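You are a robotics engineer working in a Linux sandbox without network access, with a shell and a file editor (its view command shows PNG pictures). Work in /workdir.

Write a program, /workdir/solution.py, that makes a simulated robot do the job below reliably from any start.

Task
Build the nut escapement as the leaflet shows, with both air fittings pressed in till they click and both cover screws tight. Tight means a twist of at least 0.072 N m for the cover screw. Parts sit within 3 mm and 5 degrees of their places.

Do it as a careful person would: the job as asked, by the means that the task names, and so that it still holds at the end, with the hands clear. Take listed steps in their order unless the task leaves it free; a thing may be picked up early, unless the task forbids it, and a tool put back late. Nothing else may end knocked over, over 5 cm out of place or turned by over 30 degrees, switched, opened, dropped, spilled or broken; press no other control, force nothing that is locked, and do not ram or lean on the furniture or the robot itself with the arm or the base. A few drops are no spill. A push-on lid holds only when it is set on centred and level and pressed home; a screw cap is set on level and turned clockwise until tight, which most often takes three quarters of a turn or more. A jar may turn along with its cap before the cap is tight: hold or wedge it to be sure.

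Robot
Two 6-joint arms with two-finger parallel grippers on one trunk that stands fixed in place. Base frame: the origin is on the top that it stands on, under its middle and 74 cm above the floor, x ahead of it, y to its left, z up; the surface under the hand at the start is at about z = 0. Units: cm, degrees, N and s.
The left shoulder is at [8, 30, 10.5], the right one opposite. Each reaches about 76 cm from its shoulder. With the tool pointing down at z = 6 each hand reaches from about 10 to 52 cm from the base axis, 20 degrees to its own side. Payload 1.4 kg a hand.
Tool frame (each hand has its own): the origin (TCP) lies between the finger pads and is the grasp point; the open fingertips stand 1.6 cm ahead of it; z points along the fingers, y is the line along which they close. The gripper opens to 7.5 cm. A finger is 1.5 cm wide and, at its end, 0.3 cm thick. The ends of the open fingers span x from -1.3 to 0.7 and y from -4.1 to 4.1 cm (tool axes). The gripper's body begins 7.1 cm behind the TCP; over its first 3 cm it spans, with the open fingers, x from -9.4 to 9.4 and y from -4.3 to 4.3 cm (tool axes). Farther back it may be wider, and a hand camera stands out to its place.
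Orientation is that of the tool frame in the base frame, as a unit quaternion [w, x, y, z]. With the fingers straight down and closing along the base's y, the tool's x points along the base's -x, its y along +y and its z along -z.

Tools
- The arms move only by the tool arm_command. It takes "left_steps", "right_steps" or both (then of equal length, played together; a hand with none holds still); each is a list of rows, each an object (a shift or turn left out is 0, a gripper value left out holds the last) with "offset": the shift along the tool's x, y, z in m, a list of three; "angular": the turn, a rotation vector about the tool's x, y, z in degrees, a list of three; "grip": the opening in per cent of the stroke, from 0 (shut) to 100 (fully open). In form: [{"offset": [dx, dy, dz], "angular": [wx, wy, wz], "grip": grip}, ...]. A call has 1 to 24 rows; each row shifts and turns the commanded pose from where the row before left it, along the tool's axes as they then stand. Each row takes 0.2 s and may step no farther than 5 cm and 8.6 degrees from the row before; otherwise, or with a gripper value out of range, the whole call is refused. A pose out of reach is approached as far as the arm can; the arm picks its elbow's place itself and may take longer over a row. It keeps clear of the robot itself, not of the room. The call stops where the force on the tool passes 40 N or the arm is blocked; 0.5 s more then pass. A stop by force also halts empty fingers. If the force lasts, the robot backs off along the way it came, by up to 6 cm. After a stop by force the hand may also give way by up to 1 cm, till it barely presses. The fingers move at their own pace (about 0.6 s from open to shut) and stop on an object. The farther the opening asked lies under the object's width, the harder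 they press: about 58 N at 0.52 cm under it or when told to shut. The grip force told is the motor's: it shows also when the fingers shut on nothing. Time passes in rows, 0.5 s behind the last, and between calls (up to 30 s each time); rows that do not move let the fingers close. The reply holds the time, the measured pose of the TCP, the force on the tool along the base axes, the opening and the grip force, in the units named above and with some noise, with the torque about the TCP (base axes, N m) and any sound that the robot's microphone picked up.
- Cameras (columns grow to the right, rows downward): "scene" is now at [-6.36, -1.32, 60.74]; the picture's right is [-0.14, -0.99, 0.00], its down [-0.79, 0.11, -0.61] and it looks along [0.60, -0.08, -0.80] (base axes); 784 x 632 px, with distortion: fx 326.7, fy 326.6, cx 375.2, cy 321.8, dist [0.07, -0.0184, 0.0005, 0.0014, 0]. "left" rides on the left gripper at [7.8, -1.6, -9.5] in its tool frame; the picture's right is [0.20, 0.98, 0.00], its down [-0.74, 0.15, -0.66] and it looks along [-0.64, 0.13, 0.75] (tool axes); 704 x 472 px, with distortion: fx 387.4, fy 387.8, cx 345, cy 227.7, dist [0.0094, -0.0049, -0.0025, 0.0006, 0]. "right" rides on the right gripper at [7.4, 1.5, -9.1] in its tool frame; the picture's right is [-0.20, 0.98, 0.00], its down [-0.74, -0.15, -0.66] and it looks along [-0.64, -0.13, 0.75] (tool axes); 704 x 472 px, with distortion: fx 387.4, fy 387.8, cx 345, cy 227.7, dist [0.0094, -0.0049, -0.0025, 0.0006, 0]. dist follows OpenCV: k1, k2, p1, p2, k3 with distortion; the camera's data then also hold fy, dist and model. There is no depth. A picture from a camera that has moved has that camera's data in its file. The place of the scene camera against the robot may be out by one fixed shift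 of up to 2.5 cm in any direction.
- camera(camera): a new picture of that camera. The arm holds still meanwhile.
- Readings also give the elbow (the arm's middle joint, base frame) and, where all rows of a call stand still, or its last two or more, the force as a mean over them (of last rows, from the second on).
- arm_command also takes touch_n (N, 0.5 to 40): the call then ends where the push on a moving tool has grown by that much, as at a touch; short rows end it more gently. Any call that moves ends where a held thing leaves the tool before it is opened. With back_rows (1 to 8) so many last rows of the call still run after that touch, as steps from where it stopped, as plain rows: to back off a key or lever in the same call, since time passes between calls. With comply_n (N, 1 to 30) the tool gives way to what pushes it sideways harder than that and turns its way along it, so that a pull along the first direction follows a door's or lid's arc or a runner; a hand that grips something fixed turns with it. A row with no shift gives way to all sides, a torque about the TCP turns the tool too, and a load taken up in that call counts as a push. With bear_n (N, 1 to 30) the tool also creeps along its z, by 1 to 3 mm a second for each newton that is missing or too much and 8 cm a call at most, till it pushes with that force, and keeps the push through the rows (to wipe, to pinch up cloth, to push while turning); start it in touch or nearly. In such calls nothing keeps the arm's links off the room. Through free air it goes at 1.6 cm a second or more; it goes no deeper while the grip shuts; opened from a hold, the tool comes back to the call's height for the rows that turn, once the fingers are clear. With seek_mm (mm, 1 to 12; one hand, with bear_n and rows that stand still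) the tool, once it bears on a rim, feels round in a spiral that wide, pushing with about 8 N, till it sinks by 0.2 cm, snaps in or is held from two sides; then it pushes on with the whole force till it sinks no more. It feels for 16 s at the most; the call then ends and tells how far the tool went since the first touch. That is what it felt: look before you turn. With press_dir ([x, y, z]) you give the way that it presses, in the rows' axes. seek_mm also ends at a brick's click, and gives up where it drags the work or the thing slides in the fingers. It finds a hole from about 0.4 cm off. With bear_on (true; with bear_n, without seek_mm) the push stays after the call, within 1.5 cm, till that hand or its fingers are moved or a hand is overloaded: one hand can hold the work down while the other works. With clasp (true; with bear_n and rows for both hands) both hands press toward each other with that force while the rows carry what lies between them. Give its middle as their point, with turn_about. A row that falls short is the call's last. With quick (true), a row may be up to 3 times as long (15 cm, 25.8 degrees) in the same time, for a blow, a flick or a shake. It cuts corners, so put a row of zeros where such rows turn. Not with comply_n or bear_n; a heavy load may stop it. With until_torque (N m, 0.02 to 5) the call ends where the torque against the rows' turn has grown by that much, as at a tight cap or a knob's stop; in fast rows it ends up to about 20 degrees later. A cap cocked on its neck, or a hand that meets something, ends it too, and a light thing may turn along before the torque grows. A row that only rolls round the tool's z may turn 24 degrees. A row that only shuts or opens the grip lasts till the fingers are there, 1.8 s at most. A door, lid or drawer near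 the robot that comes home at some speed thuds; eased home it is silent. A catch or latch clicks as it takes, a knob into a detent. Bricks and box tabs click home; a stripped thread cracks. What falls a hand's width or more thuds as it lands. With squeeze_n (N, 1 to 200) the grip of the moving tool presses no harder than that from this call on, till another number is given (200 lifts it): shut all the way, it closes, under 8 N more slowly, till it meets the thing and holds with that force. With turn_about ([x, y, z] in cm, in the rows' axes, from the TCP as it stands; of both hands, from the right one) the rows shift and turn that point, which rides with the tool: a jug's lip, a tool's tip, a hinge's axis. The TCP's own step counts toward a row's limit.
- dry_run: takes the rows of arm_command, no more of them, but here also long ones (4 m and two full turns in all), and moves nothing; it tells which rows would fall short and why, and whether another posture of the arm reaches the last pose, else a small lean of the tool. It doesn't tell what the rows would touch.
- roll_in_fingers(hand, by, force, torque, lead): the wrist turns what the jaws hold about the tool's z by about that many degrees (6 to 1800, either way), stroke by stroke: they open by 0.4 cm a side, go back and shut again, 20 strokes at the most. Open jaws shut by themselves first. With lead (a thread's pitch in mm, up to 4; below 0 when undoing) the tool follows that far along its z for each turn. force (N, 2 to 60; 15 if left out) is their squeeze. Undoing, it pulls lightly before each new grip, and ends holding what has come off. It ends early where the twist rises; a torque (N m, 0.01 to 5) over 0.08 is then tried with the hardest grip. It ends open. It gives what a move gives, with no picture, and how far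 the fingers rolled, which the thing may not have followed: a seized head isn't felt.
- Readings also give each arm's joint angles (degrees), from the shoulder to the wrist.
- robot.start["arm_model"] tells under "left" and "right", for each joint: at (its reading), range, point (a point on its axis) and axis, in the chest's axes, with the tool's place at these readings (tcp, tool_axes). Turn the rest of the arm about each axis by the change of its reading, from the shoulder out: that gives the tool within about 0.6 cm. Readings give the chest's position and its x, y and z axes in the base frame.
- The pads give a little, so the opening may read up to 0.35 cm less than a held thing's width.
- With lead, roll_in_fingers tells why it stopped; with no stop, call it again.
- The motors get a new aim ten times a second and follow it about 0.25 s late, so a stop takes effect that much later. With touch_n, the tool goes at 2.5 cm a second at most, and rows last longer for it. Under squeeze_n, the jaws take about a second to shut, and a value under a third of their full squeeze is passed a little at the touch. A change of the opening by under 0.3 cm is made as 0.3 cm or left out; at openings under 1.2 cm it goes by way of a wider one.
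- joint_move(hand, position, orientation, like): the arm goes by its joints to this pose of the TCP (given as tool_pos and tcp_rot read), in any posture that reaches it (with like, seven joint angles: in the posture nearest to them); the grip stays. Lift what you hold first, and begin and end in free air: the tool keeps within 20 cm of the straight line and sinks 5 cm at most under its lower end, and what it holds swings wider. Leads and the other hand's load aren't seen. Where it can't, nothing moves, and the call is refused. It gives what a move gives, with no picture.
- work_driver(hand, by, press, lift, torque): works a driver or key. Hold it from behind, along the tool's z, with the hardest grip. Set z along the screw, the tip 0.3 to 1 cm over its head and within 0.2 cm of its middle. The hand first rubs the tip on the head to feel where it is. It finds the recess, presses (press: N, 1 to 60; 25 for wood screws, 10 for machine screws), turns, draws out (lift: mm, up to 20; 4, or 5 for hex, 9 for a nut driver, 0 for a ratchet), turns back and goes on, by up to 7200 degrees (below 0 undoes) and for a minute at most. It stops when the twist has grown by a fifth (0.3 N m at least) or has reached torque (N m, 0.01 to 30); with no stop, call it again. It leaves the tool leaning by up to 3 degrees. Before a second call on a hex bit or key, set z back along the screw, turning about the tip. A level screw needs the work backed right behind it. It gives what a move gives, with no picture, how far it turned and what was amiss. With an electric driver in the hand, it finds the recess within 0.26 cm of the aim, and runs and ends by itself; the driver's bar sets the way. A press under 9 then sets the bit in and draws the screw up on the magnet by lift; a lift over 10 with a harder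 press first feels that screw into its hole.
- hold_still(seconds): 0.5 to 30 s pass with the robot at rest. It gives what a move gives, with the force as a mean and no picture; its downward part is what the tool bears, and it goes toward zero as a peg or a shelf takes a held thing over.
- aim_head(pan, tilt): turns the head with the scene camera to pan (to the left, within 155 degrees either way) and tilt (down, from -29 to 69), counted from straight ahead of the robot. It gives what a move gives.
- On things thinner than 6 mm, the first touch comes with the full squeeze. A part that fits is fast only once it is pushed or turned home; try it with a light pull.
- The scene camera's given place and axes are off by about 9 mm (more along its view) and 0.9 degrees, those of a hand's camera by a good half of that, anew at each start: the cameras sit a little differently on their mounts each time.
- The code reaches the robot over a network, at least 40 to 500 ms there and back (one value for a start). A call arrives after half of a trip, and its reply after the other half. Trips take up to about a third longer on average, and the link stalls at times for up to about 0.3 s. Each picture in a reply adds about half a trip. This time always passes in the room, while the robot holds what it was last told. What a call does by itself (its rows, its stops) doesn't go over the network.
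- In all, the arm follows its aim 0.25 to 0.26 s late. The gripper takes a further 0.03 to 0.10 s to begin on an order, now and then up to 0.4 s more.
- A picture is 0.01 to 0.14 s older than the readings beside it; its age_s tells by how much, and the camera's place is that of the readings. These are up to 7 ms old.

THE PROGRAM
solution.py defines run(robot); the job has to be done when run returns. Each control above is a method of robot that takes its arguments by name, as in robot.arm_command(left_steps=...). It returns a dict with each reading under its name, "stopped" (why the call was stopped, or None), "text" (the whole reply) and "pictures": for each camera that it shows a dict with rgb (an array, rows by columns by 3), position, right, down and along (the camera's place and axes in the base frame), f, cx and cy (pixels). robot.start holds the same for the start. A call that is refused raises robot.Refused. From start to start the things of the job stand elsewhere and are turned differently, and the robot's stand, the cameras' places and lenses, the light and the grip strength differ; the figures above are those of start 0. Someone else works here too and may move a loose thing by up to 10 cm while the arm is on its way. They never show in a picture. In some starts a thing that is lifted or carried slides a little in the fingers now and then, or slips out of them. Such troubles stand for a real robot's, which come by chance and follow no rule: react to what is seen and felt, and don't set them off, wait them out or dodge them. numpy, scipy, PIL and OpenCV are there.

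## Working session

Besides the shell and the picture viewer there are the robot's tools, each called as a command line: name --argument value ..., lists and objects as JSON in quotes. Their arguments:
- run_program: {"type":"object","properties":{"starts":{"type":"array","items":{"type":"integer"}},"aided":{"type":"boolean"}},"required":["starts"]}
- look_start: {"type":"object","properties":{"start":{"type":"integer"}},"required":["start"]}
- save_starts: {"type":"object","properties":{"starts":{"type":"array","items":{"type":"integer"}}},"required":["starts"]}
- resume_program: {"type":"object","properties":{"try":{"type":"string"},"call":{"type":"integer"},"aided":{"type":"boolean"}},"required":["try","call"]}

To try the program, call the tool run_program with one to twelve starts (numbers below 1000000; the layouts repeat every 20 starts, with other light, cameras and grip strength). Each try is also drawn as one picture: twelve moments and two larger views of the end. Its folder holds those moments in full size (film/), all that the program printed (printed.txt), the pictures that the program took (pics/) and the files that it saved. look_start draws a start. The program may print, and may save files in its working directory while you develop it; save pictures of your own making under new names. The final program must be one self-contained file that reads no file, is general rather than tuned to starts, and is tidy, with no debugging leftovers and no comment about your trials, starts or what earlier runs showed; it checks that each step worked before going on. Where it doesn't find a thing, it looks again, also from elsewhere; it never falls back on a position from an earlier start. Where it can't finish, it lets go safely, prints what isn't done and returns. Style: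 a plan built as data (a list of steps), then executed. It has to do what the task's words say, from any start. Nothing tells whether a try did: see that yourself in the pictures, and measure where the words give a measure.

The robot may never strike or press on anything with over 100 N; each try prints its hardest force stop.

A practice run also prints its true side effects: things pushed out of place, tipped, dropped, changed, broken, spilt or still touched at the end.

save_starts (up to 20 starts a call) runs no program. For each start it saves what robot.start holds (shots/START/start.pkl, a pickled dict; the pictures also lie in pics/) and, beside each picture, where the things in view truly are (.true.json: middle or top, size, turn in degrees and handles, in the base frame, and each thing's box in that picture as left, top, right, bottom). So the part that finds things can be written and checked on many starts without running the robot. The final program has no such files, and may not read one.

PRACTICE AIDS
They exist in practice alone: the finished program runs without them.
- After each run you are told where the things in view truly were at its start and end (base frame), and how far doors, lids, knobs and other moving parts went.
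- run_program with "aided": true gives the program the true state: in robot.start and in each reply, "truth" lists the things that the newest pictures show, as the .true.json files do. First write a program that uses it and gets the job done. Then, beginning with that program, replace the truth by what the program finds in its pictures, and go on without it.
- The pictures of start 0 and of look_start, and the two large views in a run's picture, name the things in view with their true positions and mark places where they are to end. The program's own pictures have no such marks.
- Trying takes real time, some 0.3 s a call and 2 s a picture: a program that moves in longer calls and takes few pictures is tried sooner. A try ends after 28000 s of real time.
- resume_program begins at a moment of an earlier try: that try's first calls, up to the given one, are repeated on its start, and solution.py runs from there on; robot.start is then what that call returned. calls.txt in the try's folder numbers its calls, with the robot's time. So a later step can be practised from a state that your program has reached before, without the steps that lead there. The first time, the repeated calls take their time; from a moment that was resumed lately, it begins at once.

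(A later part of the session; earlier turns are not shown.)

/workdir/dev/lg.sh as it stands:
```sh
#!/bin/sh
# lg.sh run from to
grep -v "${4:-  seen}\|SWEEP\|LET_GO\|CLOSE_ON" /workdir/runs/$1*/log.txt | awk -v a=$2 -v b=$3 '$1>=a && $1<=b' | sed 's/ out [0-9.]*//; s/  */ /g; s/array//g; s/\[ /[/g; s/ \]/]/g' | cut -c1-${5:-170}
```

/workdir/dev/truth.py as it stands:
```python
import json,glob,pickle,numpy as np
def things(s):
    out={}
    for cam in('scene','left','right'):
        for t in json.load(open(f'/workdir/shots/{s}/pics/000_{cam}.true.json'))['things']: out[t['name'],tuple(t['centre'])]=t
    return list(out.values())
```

View /workdir/start0/pics/000_scene.png

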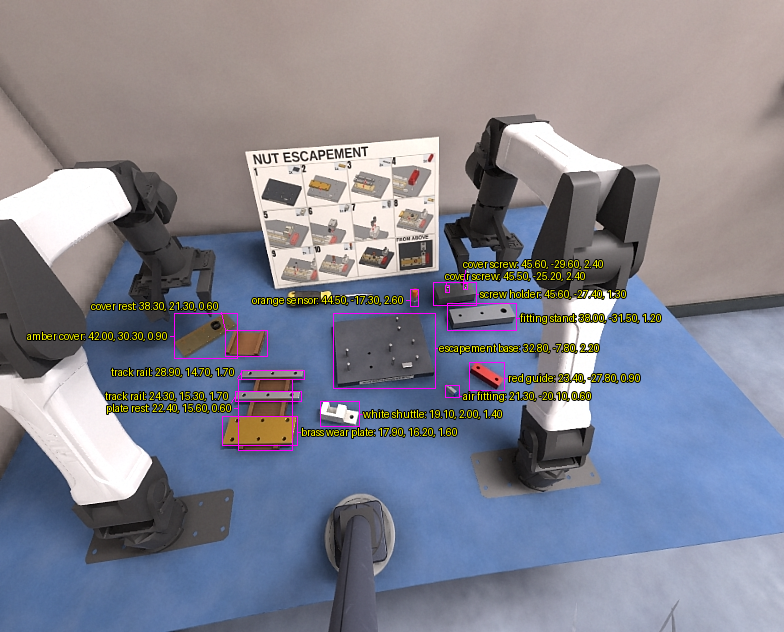

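```bash
cd /workdir/dev; ls /workdir /workdir/runs /workdir/shots; cat t17.py; sh lg.sh 014_start24 0 600 | head -230
```

```text
/workdir:
dev
pics
runs
shots
solution.py
start0
tmp

/workdir/runs:
002_start1
003_start0
004_start0
005_start15
005_start17
005_start3
006_start20
006_start33
007_start21
007_start22
007_start24
007_start26
007_start27
007_start28
007_start31
007_start32
007_start34
007_start35
007_start38
008_start23
008_start25
009_start21
010_start21
011_start21
012_start21
013_start21
014_start20
014_start22
014_start24
015_start24
016_start20
016_start24
017_start20
017_start24

/workdir/shots:
0
1
10
11
12
13
14
15
16
17
18
19
2
3
4
5
6
7
8
9
from mock import *
from f_plan import *
from truth import things
import sys
SEAT={'plate':((-2.75,-3.25,1.8),3.3),'first rail':((-2.75,-4.9,2.6),2.5),'second rail':((-2.75,-1.6,2.6),2.5),'guide':((6.8,-2.45,1.8),2.2),'shuttle':((4.5,-2,1.8),2.6),'cylinder':((4.5,4.75,1.8),2),
'first fitting':((4.5,3.45,3.8),1.6),'second fitting':((4.5,6.05,3.8),1.6),'cover':((-2.75,-3.25,3.6),1.8),'first screw':((-2.75,-4.9,1.8),3.2),'second screw':((-2.75,-1.6,1.8),3.2),'sensor':((-.15,-3.25,3.7),2.4)}
YB={}
def build(s):
    st=pickle.load(open(f'/workdir/shots/{s}/start.pkl','rb'));w=World(Rob(st));T=things(s);used=set()
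    for th in w.things.values():
        for i,t in enumerate(T):
            if t['name']==tname(th.name) and i not in used:
                used.add(i)
                if 'fitting' in th.name:
                    th.stance=th.stances[0];P=turn(Z,t['yaw']+90)@th.stance;th.pose=shift(*(np.array(t['centre'])-apply(P,th.shape.middle))*[1,1,0])@P
                else:
                    th.pose=truth_pose(t,th)
                    if t['tilt']>3: th.pose[2,3]=1.2
                    th.stance=shift(z=th.pose[2,3])
                break
    if w.base.pose is None:
        y=w.things['stand'].pose[1,3]+23.7 if w.things['stand'].pose is not None else 2.2
        w.base.pose=flat(w.things['stand'].pose[0,3]-5.2,y,yaw=-90)
    if w.things['leaflet'].pose is None: w.things['leaflet'].pose=flat(63.5,w.base.pose[1,3],yaw=-90)
    return w
def bare(w):
    P=TABLE.reshape(-1,3)+[0,0,.3];b=(abs(P[:,1]-w.base.pose[1,3])<60)&(P[:,0]>10)
    for t in w.known():
        c=apply(t.pose,t.shape.corners)[:,:2];h=ConvexHull(c).equations;b&=(P[:,:2]@h[:,:2].T+h[:,2]).max(1)>.5
    w.bare=b.reshape(w.bare.shape)
if __name__=='__main__':
  for s in range(int(sys.argv[1]),int(sys.argv[2])):
    w=build(s);pl=Planner(w);out=[];t0=time.time()
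    for n,(p,rise) in SEAT.items():
        th=w.things[n];seats=np.array([w.base.pose@shift(*p)@turn(Z,a) for a in np.arange(0,360,th.period if th.period>60 else 15)])
        txt=n.split()[-1][:3]+':'
        if th.pose is None: th.pose=seats[0];continue
        for k in range(3):
            bare(w);g,dest,final=pl.next_move(th,seats,rise)
            if g is None: txt+='FAIL%s'%th.middle.round();break
            txt+=g.arm.side[0].upper()+'%.0f'%tilt_of(th.pose@g.tool@turn(X,180))
            th.pose=dest
            if final: break
            th.stance=th.stance if 'fit' in n else UPRIGHT;txt+='>'
        th.pose=seats[0];out.append(txt)
    print(s,'%.0f'%w.base.pose[1,3],' '.join(out),'%.0fs'%(time.time()-t0),flush=True)
 0.9 #0 CALL joint_move None | []
 6.0 #2 CALL joint_move None | []
 9.7 #5 base [-0. 0. 2.02 0.14 0.26 -0.] sup 0.90 in 0.96 vis 1.00 n 681 sd [0.036, 0.107, 0.137]
 20.3 #6 base [-0.6 -1.84 -0.05 -4.28 1.34 -0.41] sup 0.84 in 0.97 vis 0.80 n 511 sd [0.01, 0.009, 0.017]
 26.8 #7 base [-0.21 -0.1 -0.06 -0.68 0.68 -0.13] sup 0.92 in 0.81 vis 0.77 n 480 sd [0.014, 0.007, 0.018]
 42.3 #8 base [2.31 -1.19 0.14 -1.29 -4.29 5.29] sup 0.85 in 0.99 vis 0.83 n 518 sd [0.012, 0.007, 0.015]
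 48.5 #9 base [-0.43 -0.51 -0.11 -0.55 0.78 0.15] sup 0.88 in 0.96 vis 0.83 n 535 sd [0.006, 0.01, 0.012]
 48.5 #9 plan plate ('left', ([0. , 0. , 0.4]), 'tilt 10', ([33., 4., 127., 63., 6., -25.])) True None
 79.8 #10 plan plate ('left', ([0. , 0. , 0.4]), 'tilt 10', ([33., 3., 126., 64., 5., -25.])) True None
 85.2 #11 trim True 0 [0.05 -0.01 0.05 0.09 -0.09 -0.12]
 91.1 #11 trim False 4 [0.14 0.14 0.1 0.34 -0.21 0.07] bias [0.17 0.04 -0.17 -0.02 0.4 0.2] fr [0.46 0.65 0.92 0.7 0.33 0.67]
 93.3 #11 forget plate
 93.3 #11 closed 4.78 4.8
 93.3 #11 ENTER
 103.2 #12 held plate [-0.07 0.01 -0.01 -0.03 0.08 0.06] sup 0.94 n 201 open 4.78
 103.2 #12 base [-0.05 0.03 0.05 0.14 0.2 0.04] sup 0.90 in 0.95 vis 0.17 n 102 sd [0.015, 0.011, 0.017]
 111.7 #12 trim False 6 [0.06 -0.12 0.01 0.12 -0.23 0.12] bias [0.05 -1.11 -0.49 1.22 -1.15 0.07] fr [0.46 0.84 0.91 0.75 0.66 0.56]
 111.7 #13 held plate [-0.06 0.01 -0.01 -0.02 0.14 0.09] sup 0.94 n 200 open 4.78
 111.7 #13 base [0.03 -0.04 0.02 -0.02 -0.02 0.03] sup 0.91 in 0.95 vis 0.23 n 135 sd [0.012, 0.009, 0.014]
 114.3 #13 trim True 2 [0.04 -0.03 0.03 0.14 -0.04 -0.14]
 116.3 #13 height 2.11 off [-0.03 -0.03 2.11 -0.38 0.21 0.2] lag [-0.29 0.21 0.22 0.48 -0.46 -0.27] F [0.6 0.6 -2.4]
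 118.5 #13 height 0.13 off [-0.01 0.07 0.13 -0. 0.4 -0.11] lag [-0.32 -0.42 1.11 -0.43 -1.52 0.71] F [0.1 0.4 -1.4]
 123.2 #14 base [-0.02 -0.01 -0.01 0.05 0.08 0.06] sup 0.92 in 0.83 vis 0.60 n 358 sd [0.008, 0.007, 0.013]
 123.2 #14 SITS plate True [0.05 0.04 0.02 -0.02 -0.03 -0.09] sup 0.96
 123.2 #14 plan first rail ('left', ([0. , 0. , 0.5]), 'tilt 0', ([18., 3., 125., 57., 1., -42.])) True None
 130.2 #15 plan first rail ('left', ([0. , 0. , 0.5]), 'tilt 0', ([17., 3., 124., 57., 1., -41.])) True None
 135.0 #16 trim True 0 [-0.06 -0.01 0.11 0.06 -0.13 0.05]
 140.9 #16 trim False 4 [-0.02 -0.07 -0.1 0.1 0.02 -0.12] bias [0.09 -0.35 0.23 -0.32 0.03 0.08] fr [0.44 0.7 0.95 0.67 0.65 0.53]
 143.0 #16 forget first rail
 143.0 #16 closed 1.46 1.5
 143.0 #16 ENTER
 152.9 #17 held first rail [-0. 0.01 -0.01 0.04 -0.24 0.22] sup 0.93 n 123 open 1.46
 152.9 #17 base [0.15 0.16 0.03 0.29 -0.2 -0.] sup 0.91 in 0.96 vis 0.31 n 196 sd [0.01, 0.01, 0.017]
 160.2 #17 trim True 5 [-0.05 0. -0.05 -0.34 0.47 0.12]
 160.2 #18 held first rail [-0. 0.02 -0.01 -0.24 -0.28 0.24] sup 0.92 n 123 open 1.46
 160.2 #18 base [-0.02 -0.03 0.02 -0.04 0. 0.04] sup 0.91 in 0.93 vis 0.30 n 190 sd [0.011, 0.009, 0.015]
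 165.2 #18 trim True 4 [-0.01 0.01 -0. 0.04 0.19 -0.01]
 167.2 #18 height 1.20 off [0.11 0.04 1.2 -0.42 0.24 -0.06] lag [0.37 0.44 -0.58 -0.34 0.04 0.52] F [-3.2 1.7 -1.6]
 168.8 #18 height -0.01 off [-0.05 0.03 -0.01 0.12 -0.05 0.15] lag [0.28 0.47 0.9 -0.72 -0.84 0.55] F [0.3 -0.5 0.8]
 173.8 #19 base [-0.02 -0.01 -0.01 -0. 0.01 -0.] sup 0.92 in 0.88 vis 0.54 n 343 sd [0.01, 0.007, 0.013]
 173.8 #19 SITS first rail True [-0.03 0.01 0.01 0.03 0.02 0.28] sup 0.94
 173.8 #19 plan second rail ('left', ([0. , 0. , 0.5]), 'tilt 0', ([11., 10., 116., 58., 1., -48.])) True None
 181.0 #20 plan second rail ('left', ([0. , 0. , 0.5]), 'tilt 0', ([11., 10., 117., 58., 1., -48.])) True None
 188.2 #21 trim False 3 [-0.19 -0.29 -0.1 -0.4 0.37 -0.11] bias [0.44 -0.29 0.15 -0.26 0.08 0.17] fr [0.41 0.77 0.83 0.59 0.58 0.55]
 194.3 #21 trim False 4 [-0.05 -0.03 -0.07 0.16 0.58 0.14] bias [0.36 -0.24 0.07 -0.2 0.09 0.18] fr [0.44 0.83 0.8 0.59 0.58 0.55]
 196.5 #21 forget second rail
 196.5 #21 closed 1.46 1.5
 196.5 #21 ENTER
 205.1 #22 held second rail [-0.1 0.01 -0.02 -0.03 0.1 -0.06] sup 0.93 n 127 open 1.46
 205.1 #22 base [0.07 0.07 -0.01 0.16 -0.14 -0.1] sup 0.92 in 0.86 vis 0.31 n 194 sd [0.015, 0.006, 0.014]
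 207.8 #22 trim True 1 [0.02 0.01 -0. 0.21 -0.61 -0.19]
 207.8 #23 held second rail [-0.1 0.01 -0.02 -0.13 0.04 -0.01] sup 0.92 n 127 open 1.46
 207.8 #23 base [-0.02 -0.09 -0. -0.1 -0.02 0.07] sup 0.92 in 0.83 vis 0.32 n 197 sd [0.012, 0.006, 0.012]
 210.4 #23 trim True 2 [-0.02 0.03 0.02 0.39 -0.5 -0.1]
 212.4 #23 height 0.86 off [-0.01 -0.02 0.86 -1.32 0.25 0.21] lag [0.42 0.31 1. -0.4 0.15 0.84] F [0.4 -1.3 1.4]
 213.8 #23 height 0.04 off [-0.11 0.01 0.04 -0.01 0.16 0.14] lag [-0.41 -0.99 1.33 -1.39 -0.79 -0.32] F [4.5 -1.3 1.7]
 218.9 #24 base [-0.03 -0.03 0. -0.01 0.04 0.07] sup 0.92 in 0.91 vis 0.50 n 311 sd [0.012, 0.006, 0.013]
 218.9 #24 SITS second rail True [-0.04 -0.05 0.01 0.06 -0. 0.07] sup 0.95
 218.9 #24 plan guide ('left', ([0. , 0. , 0.9]), 'tilt 10', ([-64., 14., 113., 48., 1., 2.])) True None
 221.7 #25 plan guide ('left', ([0. , 0. , 0.9]), 'tilt 10', ([-64., 14., 113., 48., 1., 2.])) True None
 227.3 #26 trim True 1 [0.05 -0.06 0.08 0.2 0.17 -0.26]
 228.9 #26 trim True 0 [0.05 -0.06 -0.06 0.39 0.21 -0.1]
 231.1 #26 forget guide
 231.1 #26 closed 1.9 2.0
 231.1 #26 ENTER
 237.6 #27 held guide [0.1 0.01 -0.02 -0.02 0.03 0.04] sup 0.91 n 118 open 1.9
 237.6 #27 base [0.09 -0.02 -0.05 -0.07 -0.13 -0.12] sup 0.87 in 0.96 vis 0.40 n 253 sd [0.009, 0.012, 0.013]
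 246.2 #27 trim True 6 [0. -0.01 -0.03 0.38 -0.31 0.15]
 246.2 #28 held guide [0.1 0.01 -0.01 0.05 0.01 0.15] sup 0.90 n 118 open 1.88
 246.2 #28 base [0.03 -0.05 0.01 -0.06 -0.08 0.07] sup 0.89 in 0.96 vis 0.38 n 243 sd [0.009, 0.011, 0.012]
 253.8 #28 trim False 6 [0.05 -0.06 0.05 -0.3 -0.1 -0.] bias [-0. -0.44 0.59 -0.59 0.02 0.08] fr [0.45 0.98 1.03 0.61 0.61 0.72]
 255.8 #28 height 1.01 off [0.07 -0.01 1.01 0.05 -0.81 0.21] lag [-0.18 0.93 -0.13 0.04 -0.12 -0.33] F [-1.9 2.7 -0.7]
 257.4 #28 height -0.03 off [0.07 0.07 -0.03 -0.03 -0.28 -0.03] lag [0.55 0.63 1.72 -1.56 0.86 0.84] F [0.7 -1. 6.7]
 262.1 #29 base [0. -0.01 0.02 0.06 -0.13 -0.05] sup 0.88 in 0.97 vis 0.50 n 317 sd [0.008, 0.011, 0.013]
 262.1 #29 SITS guide True [0.03 0.04 0.01 -0.05 -0.04 -0.01] sup 0.95
 262.1 #29 plan shuttle ('left', ([0. , 0.36, 2.75]), 'tilt 10', ([-71., 43., 65., 67., -1., -14.])) True None
 265.6 #30 plan shuttle ('left', ([0. , 0.36, 2.75]), 'tilt 10', ([-71., 42., 66., 66., -1., -13.])) True None
 270.2 #31 trim True 0 [0. -0.07 0.23 -0.45 -0.27 -0.12]
 276.1 #31 trim False 4 [0.05 -0.09 0.02 -0.2 -0.14 -0.09] bias [0.09 -0.72 0.83 -0.73 -0.11 0.17] fr [0.4 1.07 0.93 0.67 0.55 0.75]
 278.2 #31 forget shuttle
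 278.2 #31 closed 2.28 2.4
 278.2 #31 ENTER
 284.9 #32 held shuttle [0.61 -0.01 1.69 31.68 -0.23 177.04] sup 0.93 n 166 open 2.28
 284.9 #32 base [-0.11 -0.04 -0.11 -0.21 0.12 -0.03] sup 0.89 in 0.97 vis 0.41 n 261 sd [0.008, 0.011, 0.013]
 292.3 #32 trim True 5 [0.01 -0. 0.01 0.49 -0.08 0.07]
 292.3 #33 held shuttle [0.61 -0.01 1.69 31.67 -0.18 177.09] sup 0.94 n 166 open 2.28
 292.3 #33 base [0. -0.02 -0.03 -0.01 0.04 -0.07] sup 0.88 in 0.99 vis 0.37 n 236 sd [0.007, 0.01, 0.011]
 298.5 #33 trim True 5 [0.02 -0.02 0.04 0.61 -0.23 -0.06]
 300.5 #33 height 1.34 off [-0.06 0.05 1.34 -0.85 -0.15 0.3] lag [0.15 0.94 0.9 -0.05 -0.5 -0.33] F [-0.6 -0.5 1.5]
 302.1 #33 height 0.45 off [-0.17 -0.16 0.45 -0.28 -0.11 0.37] lag [-0.52 1.29 2.04 -2.21 -0.77 -0.15] F [2.7 -0.9 10.5]
 305.4 #33 height 0.44 off [-0.14 -0.17 0.44 -0.12 -0.01 -0.08] lag [-0.34 1.46 2.44 -2.69 0.32 0.67] F [2.4 0. 10.1]
 308.8 #33 height 0.43 off [-0.11 -0.18 0.43 0.1 -0.22 0.11] lag [-0.32 2. 2.86 -3.37 0.31 -0.47] F [2. -0.6 13.1]
 312.2 #33 height 0.40 off [-0.09 -0.13 0.4 0.66 -0.64 -0.32] lag [-0.41 2.93 2.95 -3.63 0.27 0.46] F [0.5 0.3 15.9]
 315.8 #33 trim False 3 [0.01 -0.05 -0.61 0.84 0.83 0.08] bias [0.12 0.27 0.62 -0.52 -0.01 -0.04] fr [0.41 1.35 0.89 0.64 0.52 0.83]
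 317.2 #33 height 0.82 off [-0.02 0.08 0.82 0.41 -0.35 0.22] lag [-0.42 2.5 0.73 -2.51 -0.54 -0.78] F [-4.3 3.3 6.9]
 320.6 #33 height 0.78 off [-0.04 0.04 0.78 0.54 -0.09 -0.45] lag [-0.21 2.65 2.88 -3.04 0.72 0.39] F [0. 1.1 13.]
 324.0 #33 height -0.05 off [0.07 -0.02 -0.05 -0.31 -0.85 0.46] lag [0.12 2.29 2.53 -2.59 -0.33 -0.7] F [0.3 -1.7 13.2]
 327.8 #34 base [-0. 0.01 0.01 0.11 -0.06 0.12] sup 0.87 in 0.97 vis 0.40 n 254 sd [0.008, 0.012, 0.013]
 327.8 #34 SITS shuttle True [0.04 0.03 0.01 0.13 0.05 -0.04] sup 0.94
 327.8 #34 plan cylinder ('right', ([0. , -0.2, 1.7]), 'tilt 0', ([5., 23., 99., 63., -0., -14.])) False [35.52 -44.33 0.]
 336.0 #35 plan cylinder ('right', ([0. , -0.2, 1.7]), 'tilt 0', ([6., 21., 103., 62., 0., -14.])) False [35.52 -42.33 0.]
 343.3 #36 trim False 3 [0.17 0.11 0.13 0.08 -0.24 0.05] bias [-0.36 0.22 -0.33 -0.06 0.07 -0.2] fr [0.4 0.99 0.86 0.54 0.47 0.81]
 349.6 #36 trim False 4 [0.02 0.02 0.07 -0.22 -0.35 -0.33] bias [-0.36 -0.16 -0.2 -0.1 -0.02 -0.08] fr [0.4 1.1 0.88 0.63 0.53 0.77]
 351.8 #36 forget cylinder
 351.8 #36 closed 2.96 3.0
 351.8 #36 SET_DOWN
 358.1 #37 held cylinder [-0.05 -0.02 -0. 0.01 -0.1 0.34] sup 0.94 n 171 open 2.96
 364.6 #37 plan cylinder ('right', ([0. , -0.2, 1.7]), 'tilt 20', ([-18., 15., 111., 59., 20., 87.])) True None
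 371.1 #38 plan cylinder ('right', ([0. , -0.2, 1.7]), 'tilt 20', ([-19., 14., 112., 59., 21., 87.])) True None
 374.8 #39 trim True 0 [-0.07 -0.04 -0.05 0.23 0.15 -0.15]
 381.1 #39 trim True 4 [-0.05 -0.06 -0.02 0.08 0.11 0.08]
 383.3 #39 forget cylinder
 383.3 #39 closed 2.96 3.0
 383.3 #39 ENTER
 390.6 #40 held cylinder [-0.06 -0.04 0. 0.58 -0.03 -0.12] sup 0.88 n 183 open 2.96
 390.6 #40 base [0.23 0.09 -0.06 -0.09 -0.2 0.03] sup 0.86 in 0.96 vis 0.09 n 55 sd [0.033, 0.086, 0.062]
 399.2 #40 trim False 6 [-0. 0.06 0.27 0.56 -0.3 0.09] bias [-0.13 -0.1 -1.51 -0.23 0.11 0.03] fr [0.32 1.44 0.97 0.8 0.82 0.76]
 399.2 #41 held cylinder [-0.06 -0.04 0.02 0.51 -0.21 -0.14] sup 0.89 n 183 open 2.96
 399.2 #41 base [0.04 -0.02 0.02 -0.07 0.02 -0.] sup 0.88 in 0.99 vis 0.09 n 49 sd [0.041, 0.091, 0.063]
 403.0 #41 trim True 3 [-0.05 -0.04 0.05 0.13 0.05 -0.11]
 403.0 #42 held cylinder [-0.06 -0.04 -0. 0.47 -0.12 -0.11] sup 0.89 n 183 open 2.96
 403.0 #42 base [0.02 -0.01 0.02 -0.04 0.04 -0.01] sup 0.88 in 0.99 vis 0.09 n 50 sd [0.042, 0.092, 0.064]
 405.7 #42 trim True 2 [0.03 0.02 0.03 0.25 -0.23 -0.24]
 407.7 #42 height 1.21 off [-0.25 0.14 1.21 0.02 0.3 0.3] lag [-0.44 1.72 0.46 -0.84 -0.42 -0.6] F [-3.9 -3.9 2.2]
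 415.9 #42 trim False 6 [-0.05 -0.08 -0.07 -0.17 -0.17 0.26] bias [-0.13 -0.45 -1.51 -0.47 0.22 -0.05] fr [0.32 1.56 0.97 0.53 0.67 0.63]
 417.9 #42 height 1.25 off [-0.32 0.23 1.25 0.18 0.65 -0.17] lag [-0.28 1.64 -0.24 -0.32 -0.36 0.36] F [0.4 2.6 3.2]
 420.3 #42 trim True 1 [-0.02 0.02 0.1 0.1 -0.42 -0.24]
 422.3 #42 height 0.76 off [0.02 -0.03 0.76 -0.97 -0.22 0.29] lag [-0.21 1.37 -0.06 -0.21 -0.1 -0.38] F [-1.5 -1.4 1.]
 423.6 #42 height 0.22 off [0.02 0.05 0.22 -0.33 0.03 -0.24] lag [0.36 -2.56 1.25 -2.5 1.13 0.55] F [6.1 7.5 0.6]
 427.0 #42 height 0.15 off [0.01 0.08 0.15 0.43 0.2 0.18] lag [0.22 -1.49 -0.31 -1.28 0.77 -0.27] F [2.4 3.6 -0.8]
 430.8 #43 base [-0.01 -0. 0. 0.02 -0.04 0.08] sup 0.89 in 0.99 vis 0.09 n 51 sd [0.046, 0.099, 0.082]
 430.8 #43 SITS cylinder True [-0.04 0.03 0.06 -0. -0.17 0.06] sup 0.88
 430.8 #43 plan cover ('left', ([0. , 0. , 0.4]), 'tilt 20', ([13., 39., 76., 49., 2., 4.])) False [38. 49. 0.]
 441.2 #44 plan cover ('left', ([0. , 0. , 0.4]), 'tilt 20', ([14., 41., 72., 51., 3., 6.])) False [38. 49. 0.]
 452.2 #45 trim True 3 [-0.07 -0.04 -0.08 -0.48 0.11 -0.16]
 457.3 #45 trim True 3 [-0.06 0.04 -0. 0.35 0.13 0.24]
 459.5 #45 forget cover
 459.5 #45 closed 4.72 4.8
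 459.5 #45 SET_DOWN
 467.4 #46 held cover [-0.18 0.28 -0.84 30.77 0.26 84.64] sup 0.90 n 256 open 4.72
 473.7 #46 plan cover ('left', ([0. , 0. , 0.4]), 'tilt 0', ([23., 26., 98., 61., 0., 84.])) True None
 480.3 #47 plan cover ('left', ([0. , 0. , 0.4]), 'tilt 0', ([23., 26., 98., 61., 0., 84.])) True None
 486.2 #48 trim True 0 [0.06 -0.02 -0.05 0.13 -0. 0.09]
 487.8 #48 trim True 0 [0.07 0.02 0. 0.18 -0.15 -0.05]
 489.9 #48 forget cover
 489.9 #48 closed 4.72 4.8
 489.9 #48 ENTER
 496.9 #49 held cover [0.04 0.01 -0.02 0.08 0.08 -0.08] sup 0.92 n 242 open 4.72
 496.9 #49 base [-0.09 0.03 -0.06 -0.04 0.13 0.06] sup 0.88 in 0.98 vis 0.10 n 61 sd [0.022, 0.013, 0.022]
 504.3 #49 trim True 5 [-0.01 -0.01 -0.08 0.37 -0.23 -0.18]
 504.3 #50 held cover [0.04 0.02 -0.01 0.23 0.01 -0.05] sup 0.91 n 241 open 4.72
 504.3 #50 base [0.02 -0.06 -0.04 -0.09 -0.03 0.05] sup 0.87 in 0.98 vis 0.10 n 65 sd [0.018, 0.013, 0.02]
 508.1 #50 trim True 3 [0.02 -0.02 -0.01 -0.53 -0.01 -0.09]
 510.1 #50 height 0.22 off [-0.16 -0.03 0.22 -0.83 1.38 0.11] lag [-0.26 0.23 1.13 0.03 -0.58 -0.27] F [0.3 1.2 1.2]
 511.3 #50 height 0.07 off [0.09 0.07 0.07 -0.06 0.09 -0.12] lag [0.43 -1.75 1.82 -1.72 0.39 0.81] F [2.2 -2.5 2.2]
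 515.2 #51 base [0.03 0.03 0.02 0.01 -0.02 0.05] sup 0.92 in 0.93 vis 0.14 n 92 sd [0.035, 0.009, 0.02]
 515.2 #51 SITS cover True [0.04 0.05 0.04 -0.01 -0.18 -0.05] sup 0.89
 515.2 #51 plan sensor ('left', ([0., 0., 4.]), 'tilt 10', ([-53., 38., 71., 67., -3., -28.])) True None
 521.2 #52 plan sensor ('left', ([0., 0., 4.]), 'tilt 10', ([-53., 37., 71., 67., -3., -27.])) True None
 526.7 #53 trim True 0 [0.09 0.01 0.05 -0.09 -0.06 0.07]
 530.9 #53 trim True 2 [0.08 -0.04 -0.03 -0.47 -0.35 -0.01]
 533.0 #53 forget sensor
 533.0 #53 closed 1.2 1.36
 533.0 #53 ENTER
 538.2 #54 held sensor [0.55 -0.01 3.37 -2.51 9.29 -29.86] sup 0.86 n 81 open 1.2
 538.2 #54 base [-0.07 0.05 0.02 0.01 0.03 0.01] sup 0.90 in 0.87 vis 0.23 n 150 sd [0.012, 0.014, 0.018]
 538.2 #54 host cover [-2.7 -3.21 3.65 0.02 -0.15 -0.17]
 547.2 #54 trim False 6 [-0.04 0. 0.05 0.58 0.03 -0.22] bias [0.01 -0.73 0.87 -0.62 -0.04 0.22] fr [0.37 0.98 0.91 0.66 0.6 0.72]
 547.2 #55 held sensor [0.56 -0.01 3.37 -2.58 9.34 -29.86] sup 0.88 n 81 open 1.2
 547.2 #55 base [0.03 -0.08 -0.04 -0.13 0.03 -0.02] sup 0.91 in 0.86 vis 0.26 n 164 sd [0.011, 0.013, 0.016]
 547.2 #55 host cover [-2.7 -3.2 3.65 0.03 -0.14 -0.15]
 554.8 #55 trim False 6 [0.04 -0.1 0.01 0.54 -0.14 -0.06] bias [0.01 -0.82 0.87 -0.55 -0.04 0.24] fr [0.37 0.91 0.91 0.7 0.6 0.64]
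 556.7 #55 height 1.29 off [-0.07 0.15 1.29 -0.08 0.75 -0.25] lag [0.05 0.38 1.52 -0.04 -0.56 0.48] F [0.4 -0.8 1.5]
 558.7 #55 height -0.06 off [0.05 0.14 -0.06 0.09 -0.08 0.3] lag [-0.55 -1.62 1.76 -1.35 -0.51 -0.31] F [4. -1. 1.1]
 563.0 #56 base [-0.06 0.05 0.03 0.01 0.02 0.08] sup 0.90 in 0.87 vis 0.23 n 145 sd [0.012, 0.013, 0.018]
 563.0 #56 SITS sensor True [-0.02 0.06 -0.01 -0.18 -0.13 -3.41] sup 0.86
```

```bash
cd /workdir; ls tmp pics | head -80; ls runs/003_start0 runs/003_start0/pics runs/002_start1/pics | head -60; cat shots/0/pics/000_scene.true.json | head -c 5000
```

```text
pics:

tmp:
R20.pkl
R21.pkl
R22.pkl
R24.pkl
R26.pkl
R27.pkl
R28.pkl
R31.pkl
R32.pkl
R33.pkl
R34.pkl
R35.pkl
R38.pkl
a.png
b.png
baseT.pkl
baseT1.0.pkl
baseT2.2.pkl
c20.png
c21.png
c22.png
c24.png
c26.png
c27.png
c28.png
c31.png
c32.png
c33.png
c34.png
c35.png
c38.png
fing.pkl
fing2.pkl
g0.png
g1.png
g2.png
g3.png
g4.png
kin.pkl
log.txt
mask_left.npy
mask_right.npy
med_left.png
med_right.png
o1
o2
s20.png
s21.png
s22.png
s24.png
s26.png
s27.png
s28.png
s31.png
s32.png
s33.png
s34.png
s35.png
s38.png
runs/002_start1/pics:
000_left.json
000_left.png
000_right.json
000_right.png
000_scene.json
000_scene.png

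runs/003_start0:
calls.txt
film
film.png
log.pkl
pics
printed.txt
solution.py

runs/003_start0/pics:
000_left.json
000_left.png
000_right.json
000_right.png
000_scene.json
000_scene.png
002_right.json
002_right.png
006_right.json
006_right.png
009_right.json
009_right.png
011_right.json
011_right.png
014_right.json
014_right.png
017_right.json
017_right.png
019_right.json
019_right.png
022_right.json
022_right.png
025_right.json
025_right.png
027_right.json
027_right.png
{"time_s": 0.0, "things": [{"name": "brass wear plate", "centre": [17.9, 16.2, 1.6], "size": [12.0, 4.8, 0.8], "yaw": -98.0, "tilt": 0, "foot_top_z": [1.2, 2.0], "box": [222, 416, 297, 445]}, {"name": "track rail", "centre": [24.3, 15.3, 1.7], "size": [12.0, 1.5, 1.0], "yaw": -98.0, "tilt": 0, "foot_top_z": [1.2, 2.2], "box": [235, 391, 301, 401]}, {"name": "track rail", "centre": [28.9, 14.7, 1.7], "size": [12.0, 1.5, 1.0], "yaw": -98.0, "tilt": 0, "foot_top_z": [1.2, 2.2], "box": [241, 370, 304, 379]}, {"name": "amber cover", "centre": [42.0, 30.3, 0.9], "size": [12.0, 4.8, 1.8], "yaw": -54.0, "tilt": 0, "foot_top_z": [0.0, 1.8], "box": [174, 313, 237, 358]}, {"name": "white shuttle", "centre": [19.1, 2.0, 1.4], "size": [2.4, 6.6, 2.8], "yaw": 161.0, "tilt": 0, "foot_top_z": [0.0, 2.8], "box": [320, 401, 359, 426]}, {"name": "red guide", "centre": [23.4, -27.8, 0.9], "size": [2.0, 6.0, 1.8], "yaw": 132.0, "tilt": 0, "foot_top_z": [0.0, 1.8], "box": [469, 362, 504, 390]}, {"name": "orange sensor", "centre": [44.5, -17.3, 2.6], "size": [1.9, 1.9, 5.1], "yaw": -162.0, "tilt": 0, "foot_top_z": [0.0, 5.1], "box": [410, 289, 418, 306]}, {"name": "air fitting", "centre": [21.3, -20.1, 0.6], "size": [1.3, 1.3, 2.7], "yaw": 36.0, "tilt": 88, "foot_top_z": [-0.1, 1.3], "box": [445, 385, 459, 397]}, {"name": "air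 fitting", "centre": [53.6, -32.5, 0.6], "size": [1.3, 1.3, 2.7], "yaw": -136.0, "tilt": 88, "foot_top_z": [-0.1, 1.3]}, {"name": "cover screw", "centre": [45.5, -25.2, 2.4], "size": [0.9, 0.9, 3.9], "yaw": -88.0, "tilt": 0, "foot_top_z": [0.4, 4.3], "box": [445, 285, 449, 292]}, {"name": "cover screw", "centre": [45.6, -29.6, 2.4], "size": [0.9, 0.9, 3.9], "yaw": -88.0, "tilt": 0, "foot_top_z": [0.4, 4.3], "box": [463, 283, 467, 289]}, {"name": "fitting stand", "centre": [38.0, -31.5, 1.2], "size": [14.0, 4.0, 2.4], "yaw": -90.0, "tilt": 0, "foot_top_z": [0.0, 2.4], "box": [447, 303, 516, 330]}, {"name": "screw holder", "centre": [45.6, -27.4, 1.3], "size": [9.0, 4.0, 2.6], "yaw": -88.0, "tilt": 0, "foot_top_z": [0.0, 2.6], "box": [433, 282, 476, 305]}, {"name": "cover rest", "centre": [38.3, 21.3, 0.6], "size": [7.0, 6.0, 1.2], "yaw": -100.0, "tilt": 0, "foot_top_z": [0.0, 1.2], "box": [225, 330, 267, 356]}, {"name": "plate rest", "centre": [22.4, 15.6, 0.6], "size": [7.0, 15.0, 1.2], "yaw": -98.0, "tilt": 0, "foot_top_z": [0.0, 1.2], "box": [238, 379, 292, 450]}, {"name": "escapement base", "centre": [32.8, -7.8, 2.2], "size": [19.5, 15.5, 4.3], "yaw": -90.0, "tilt": 0, "foot_top_z": [0.0, 4.3], "box": [333, 313, 435, 388]}]}
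```

```bash
cd /workdir; ls runs/003_start0/pics | tail -50; python3 -c "
import cv2,glob
fs=sorted(glob.glob('runs/003_start0/pics/*.png'))
ims=[cv2.resize(cv2.imread(f),(235,157)) for f in fs]
import numpy as np
for im,f in zip(ims,fs): cv2.putText(im,f.split('/')[-1][:7],(3,15),0,.5,(0,255,255),1)
while len(ims)%6: ims.append(ims[0]*0)
cv2.imwrite('tmp/a.png',np.vstack([np.hstack(ims[i:i+6]) for i in range(0,len(ims),6)]))
"
```

```text
000_left.json
000_left.png
000_right.json
000_right.png
000_scene.json
000_scene.png
002_right.json
002_right.png
006_right.json
006_right.png
009_right.json
009_right.png
011_right.json
011_right.png
014_right.json
014_right.png
017_right.json
017_right.png
019_right.json
019_right.png
022_right.json
022_right.png
025_right.json
025_right.png
027_right.json
027_right.png
```

View /workdir/tmp/a.png

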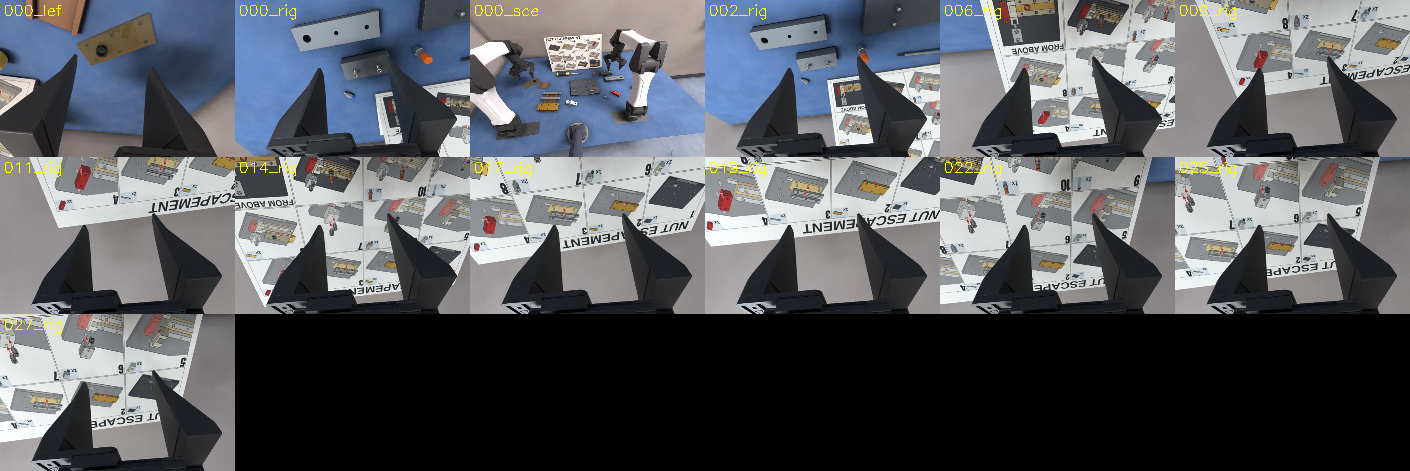

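```bash
cd /workdir; python3 -c "
import cv2,numpy as np
ims=[cv2.resize(cv2.rotate(cv2.imread(f'runs/003_start0/pics/{n}_right.png'),cv2.ROTATE_180)[160:],None,fx=2,fy=2,interpolation=cv2.INTER_CUBIC) for n in ('014','022')]
cv2.imwrite('tmp/a.png',np.vstack(ims))
"
```

```text
(no output)
```

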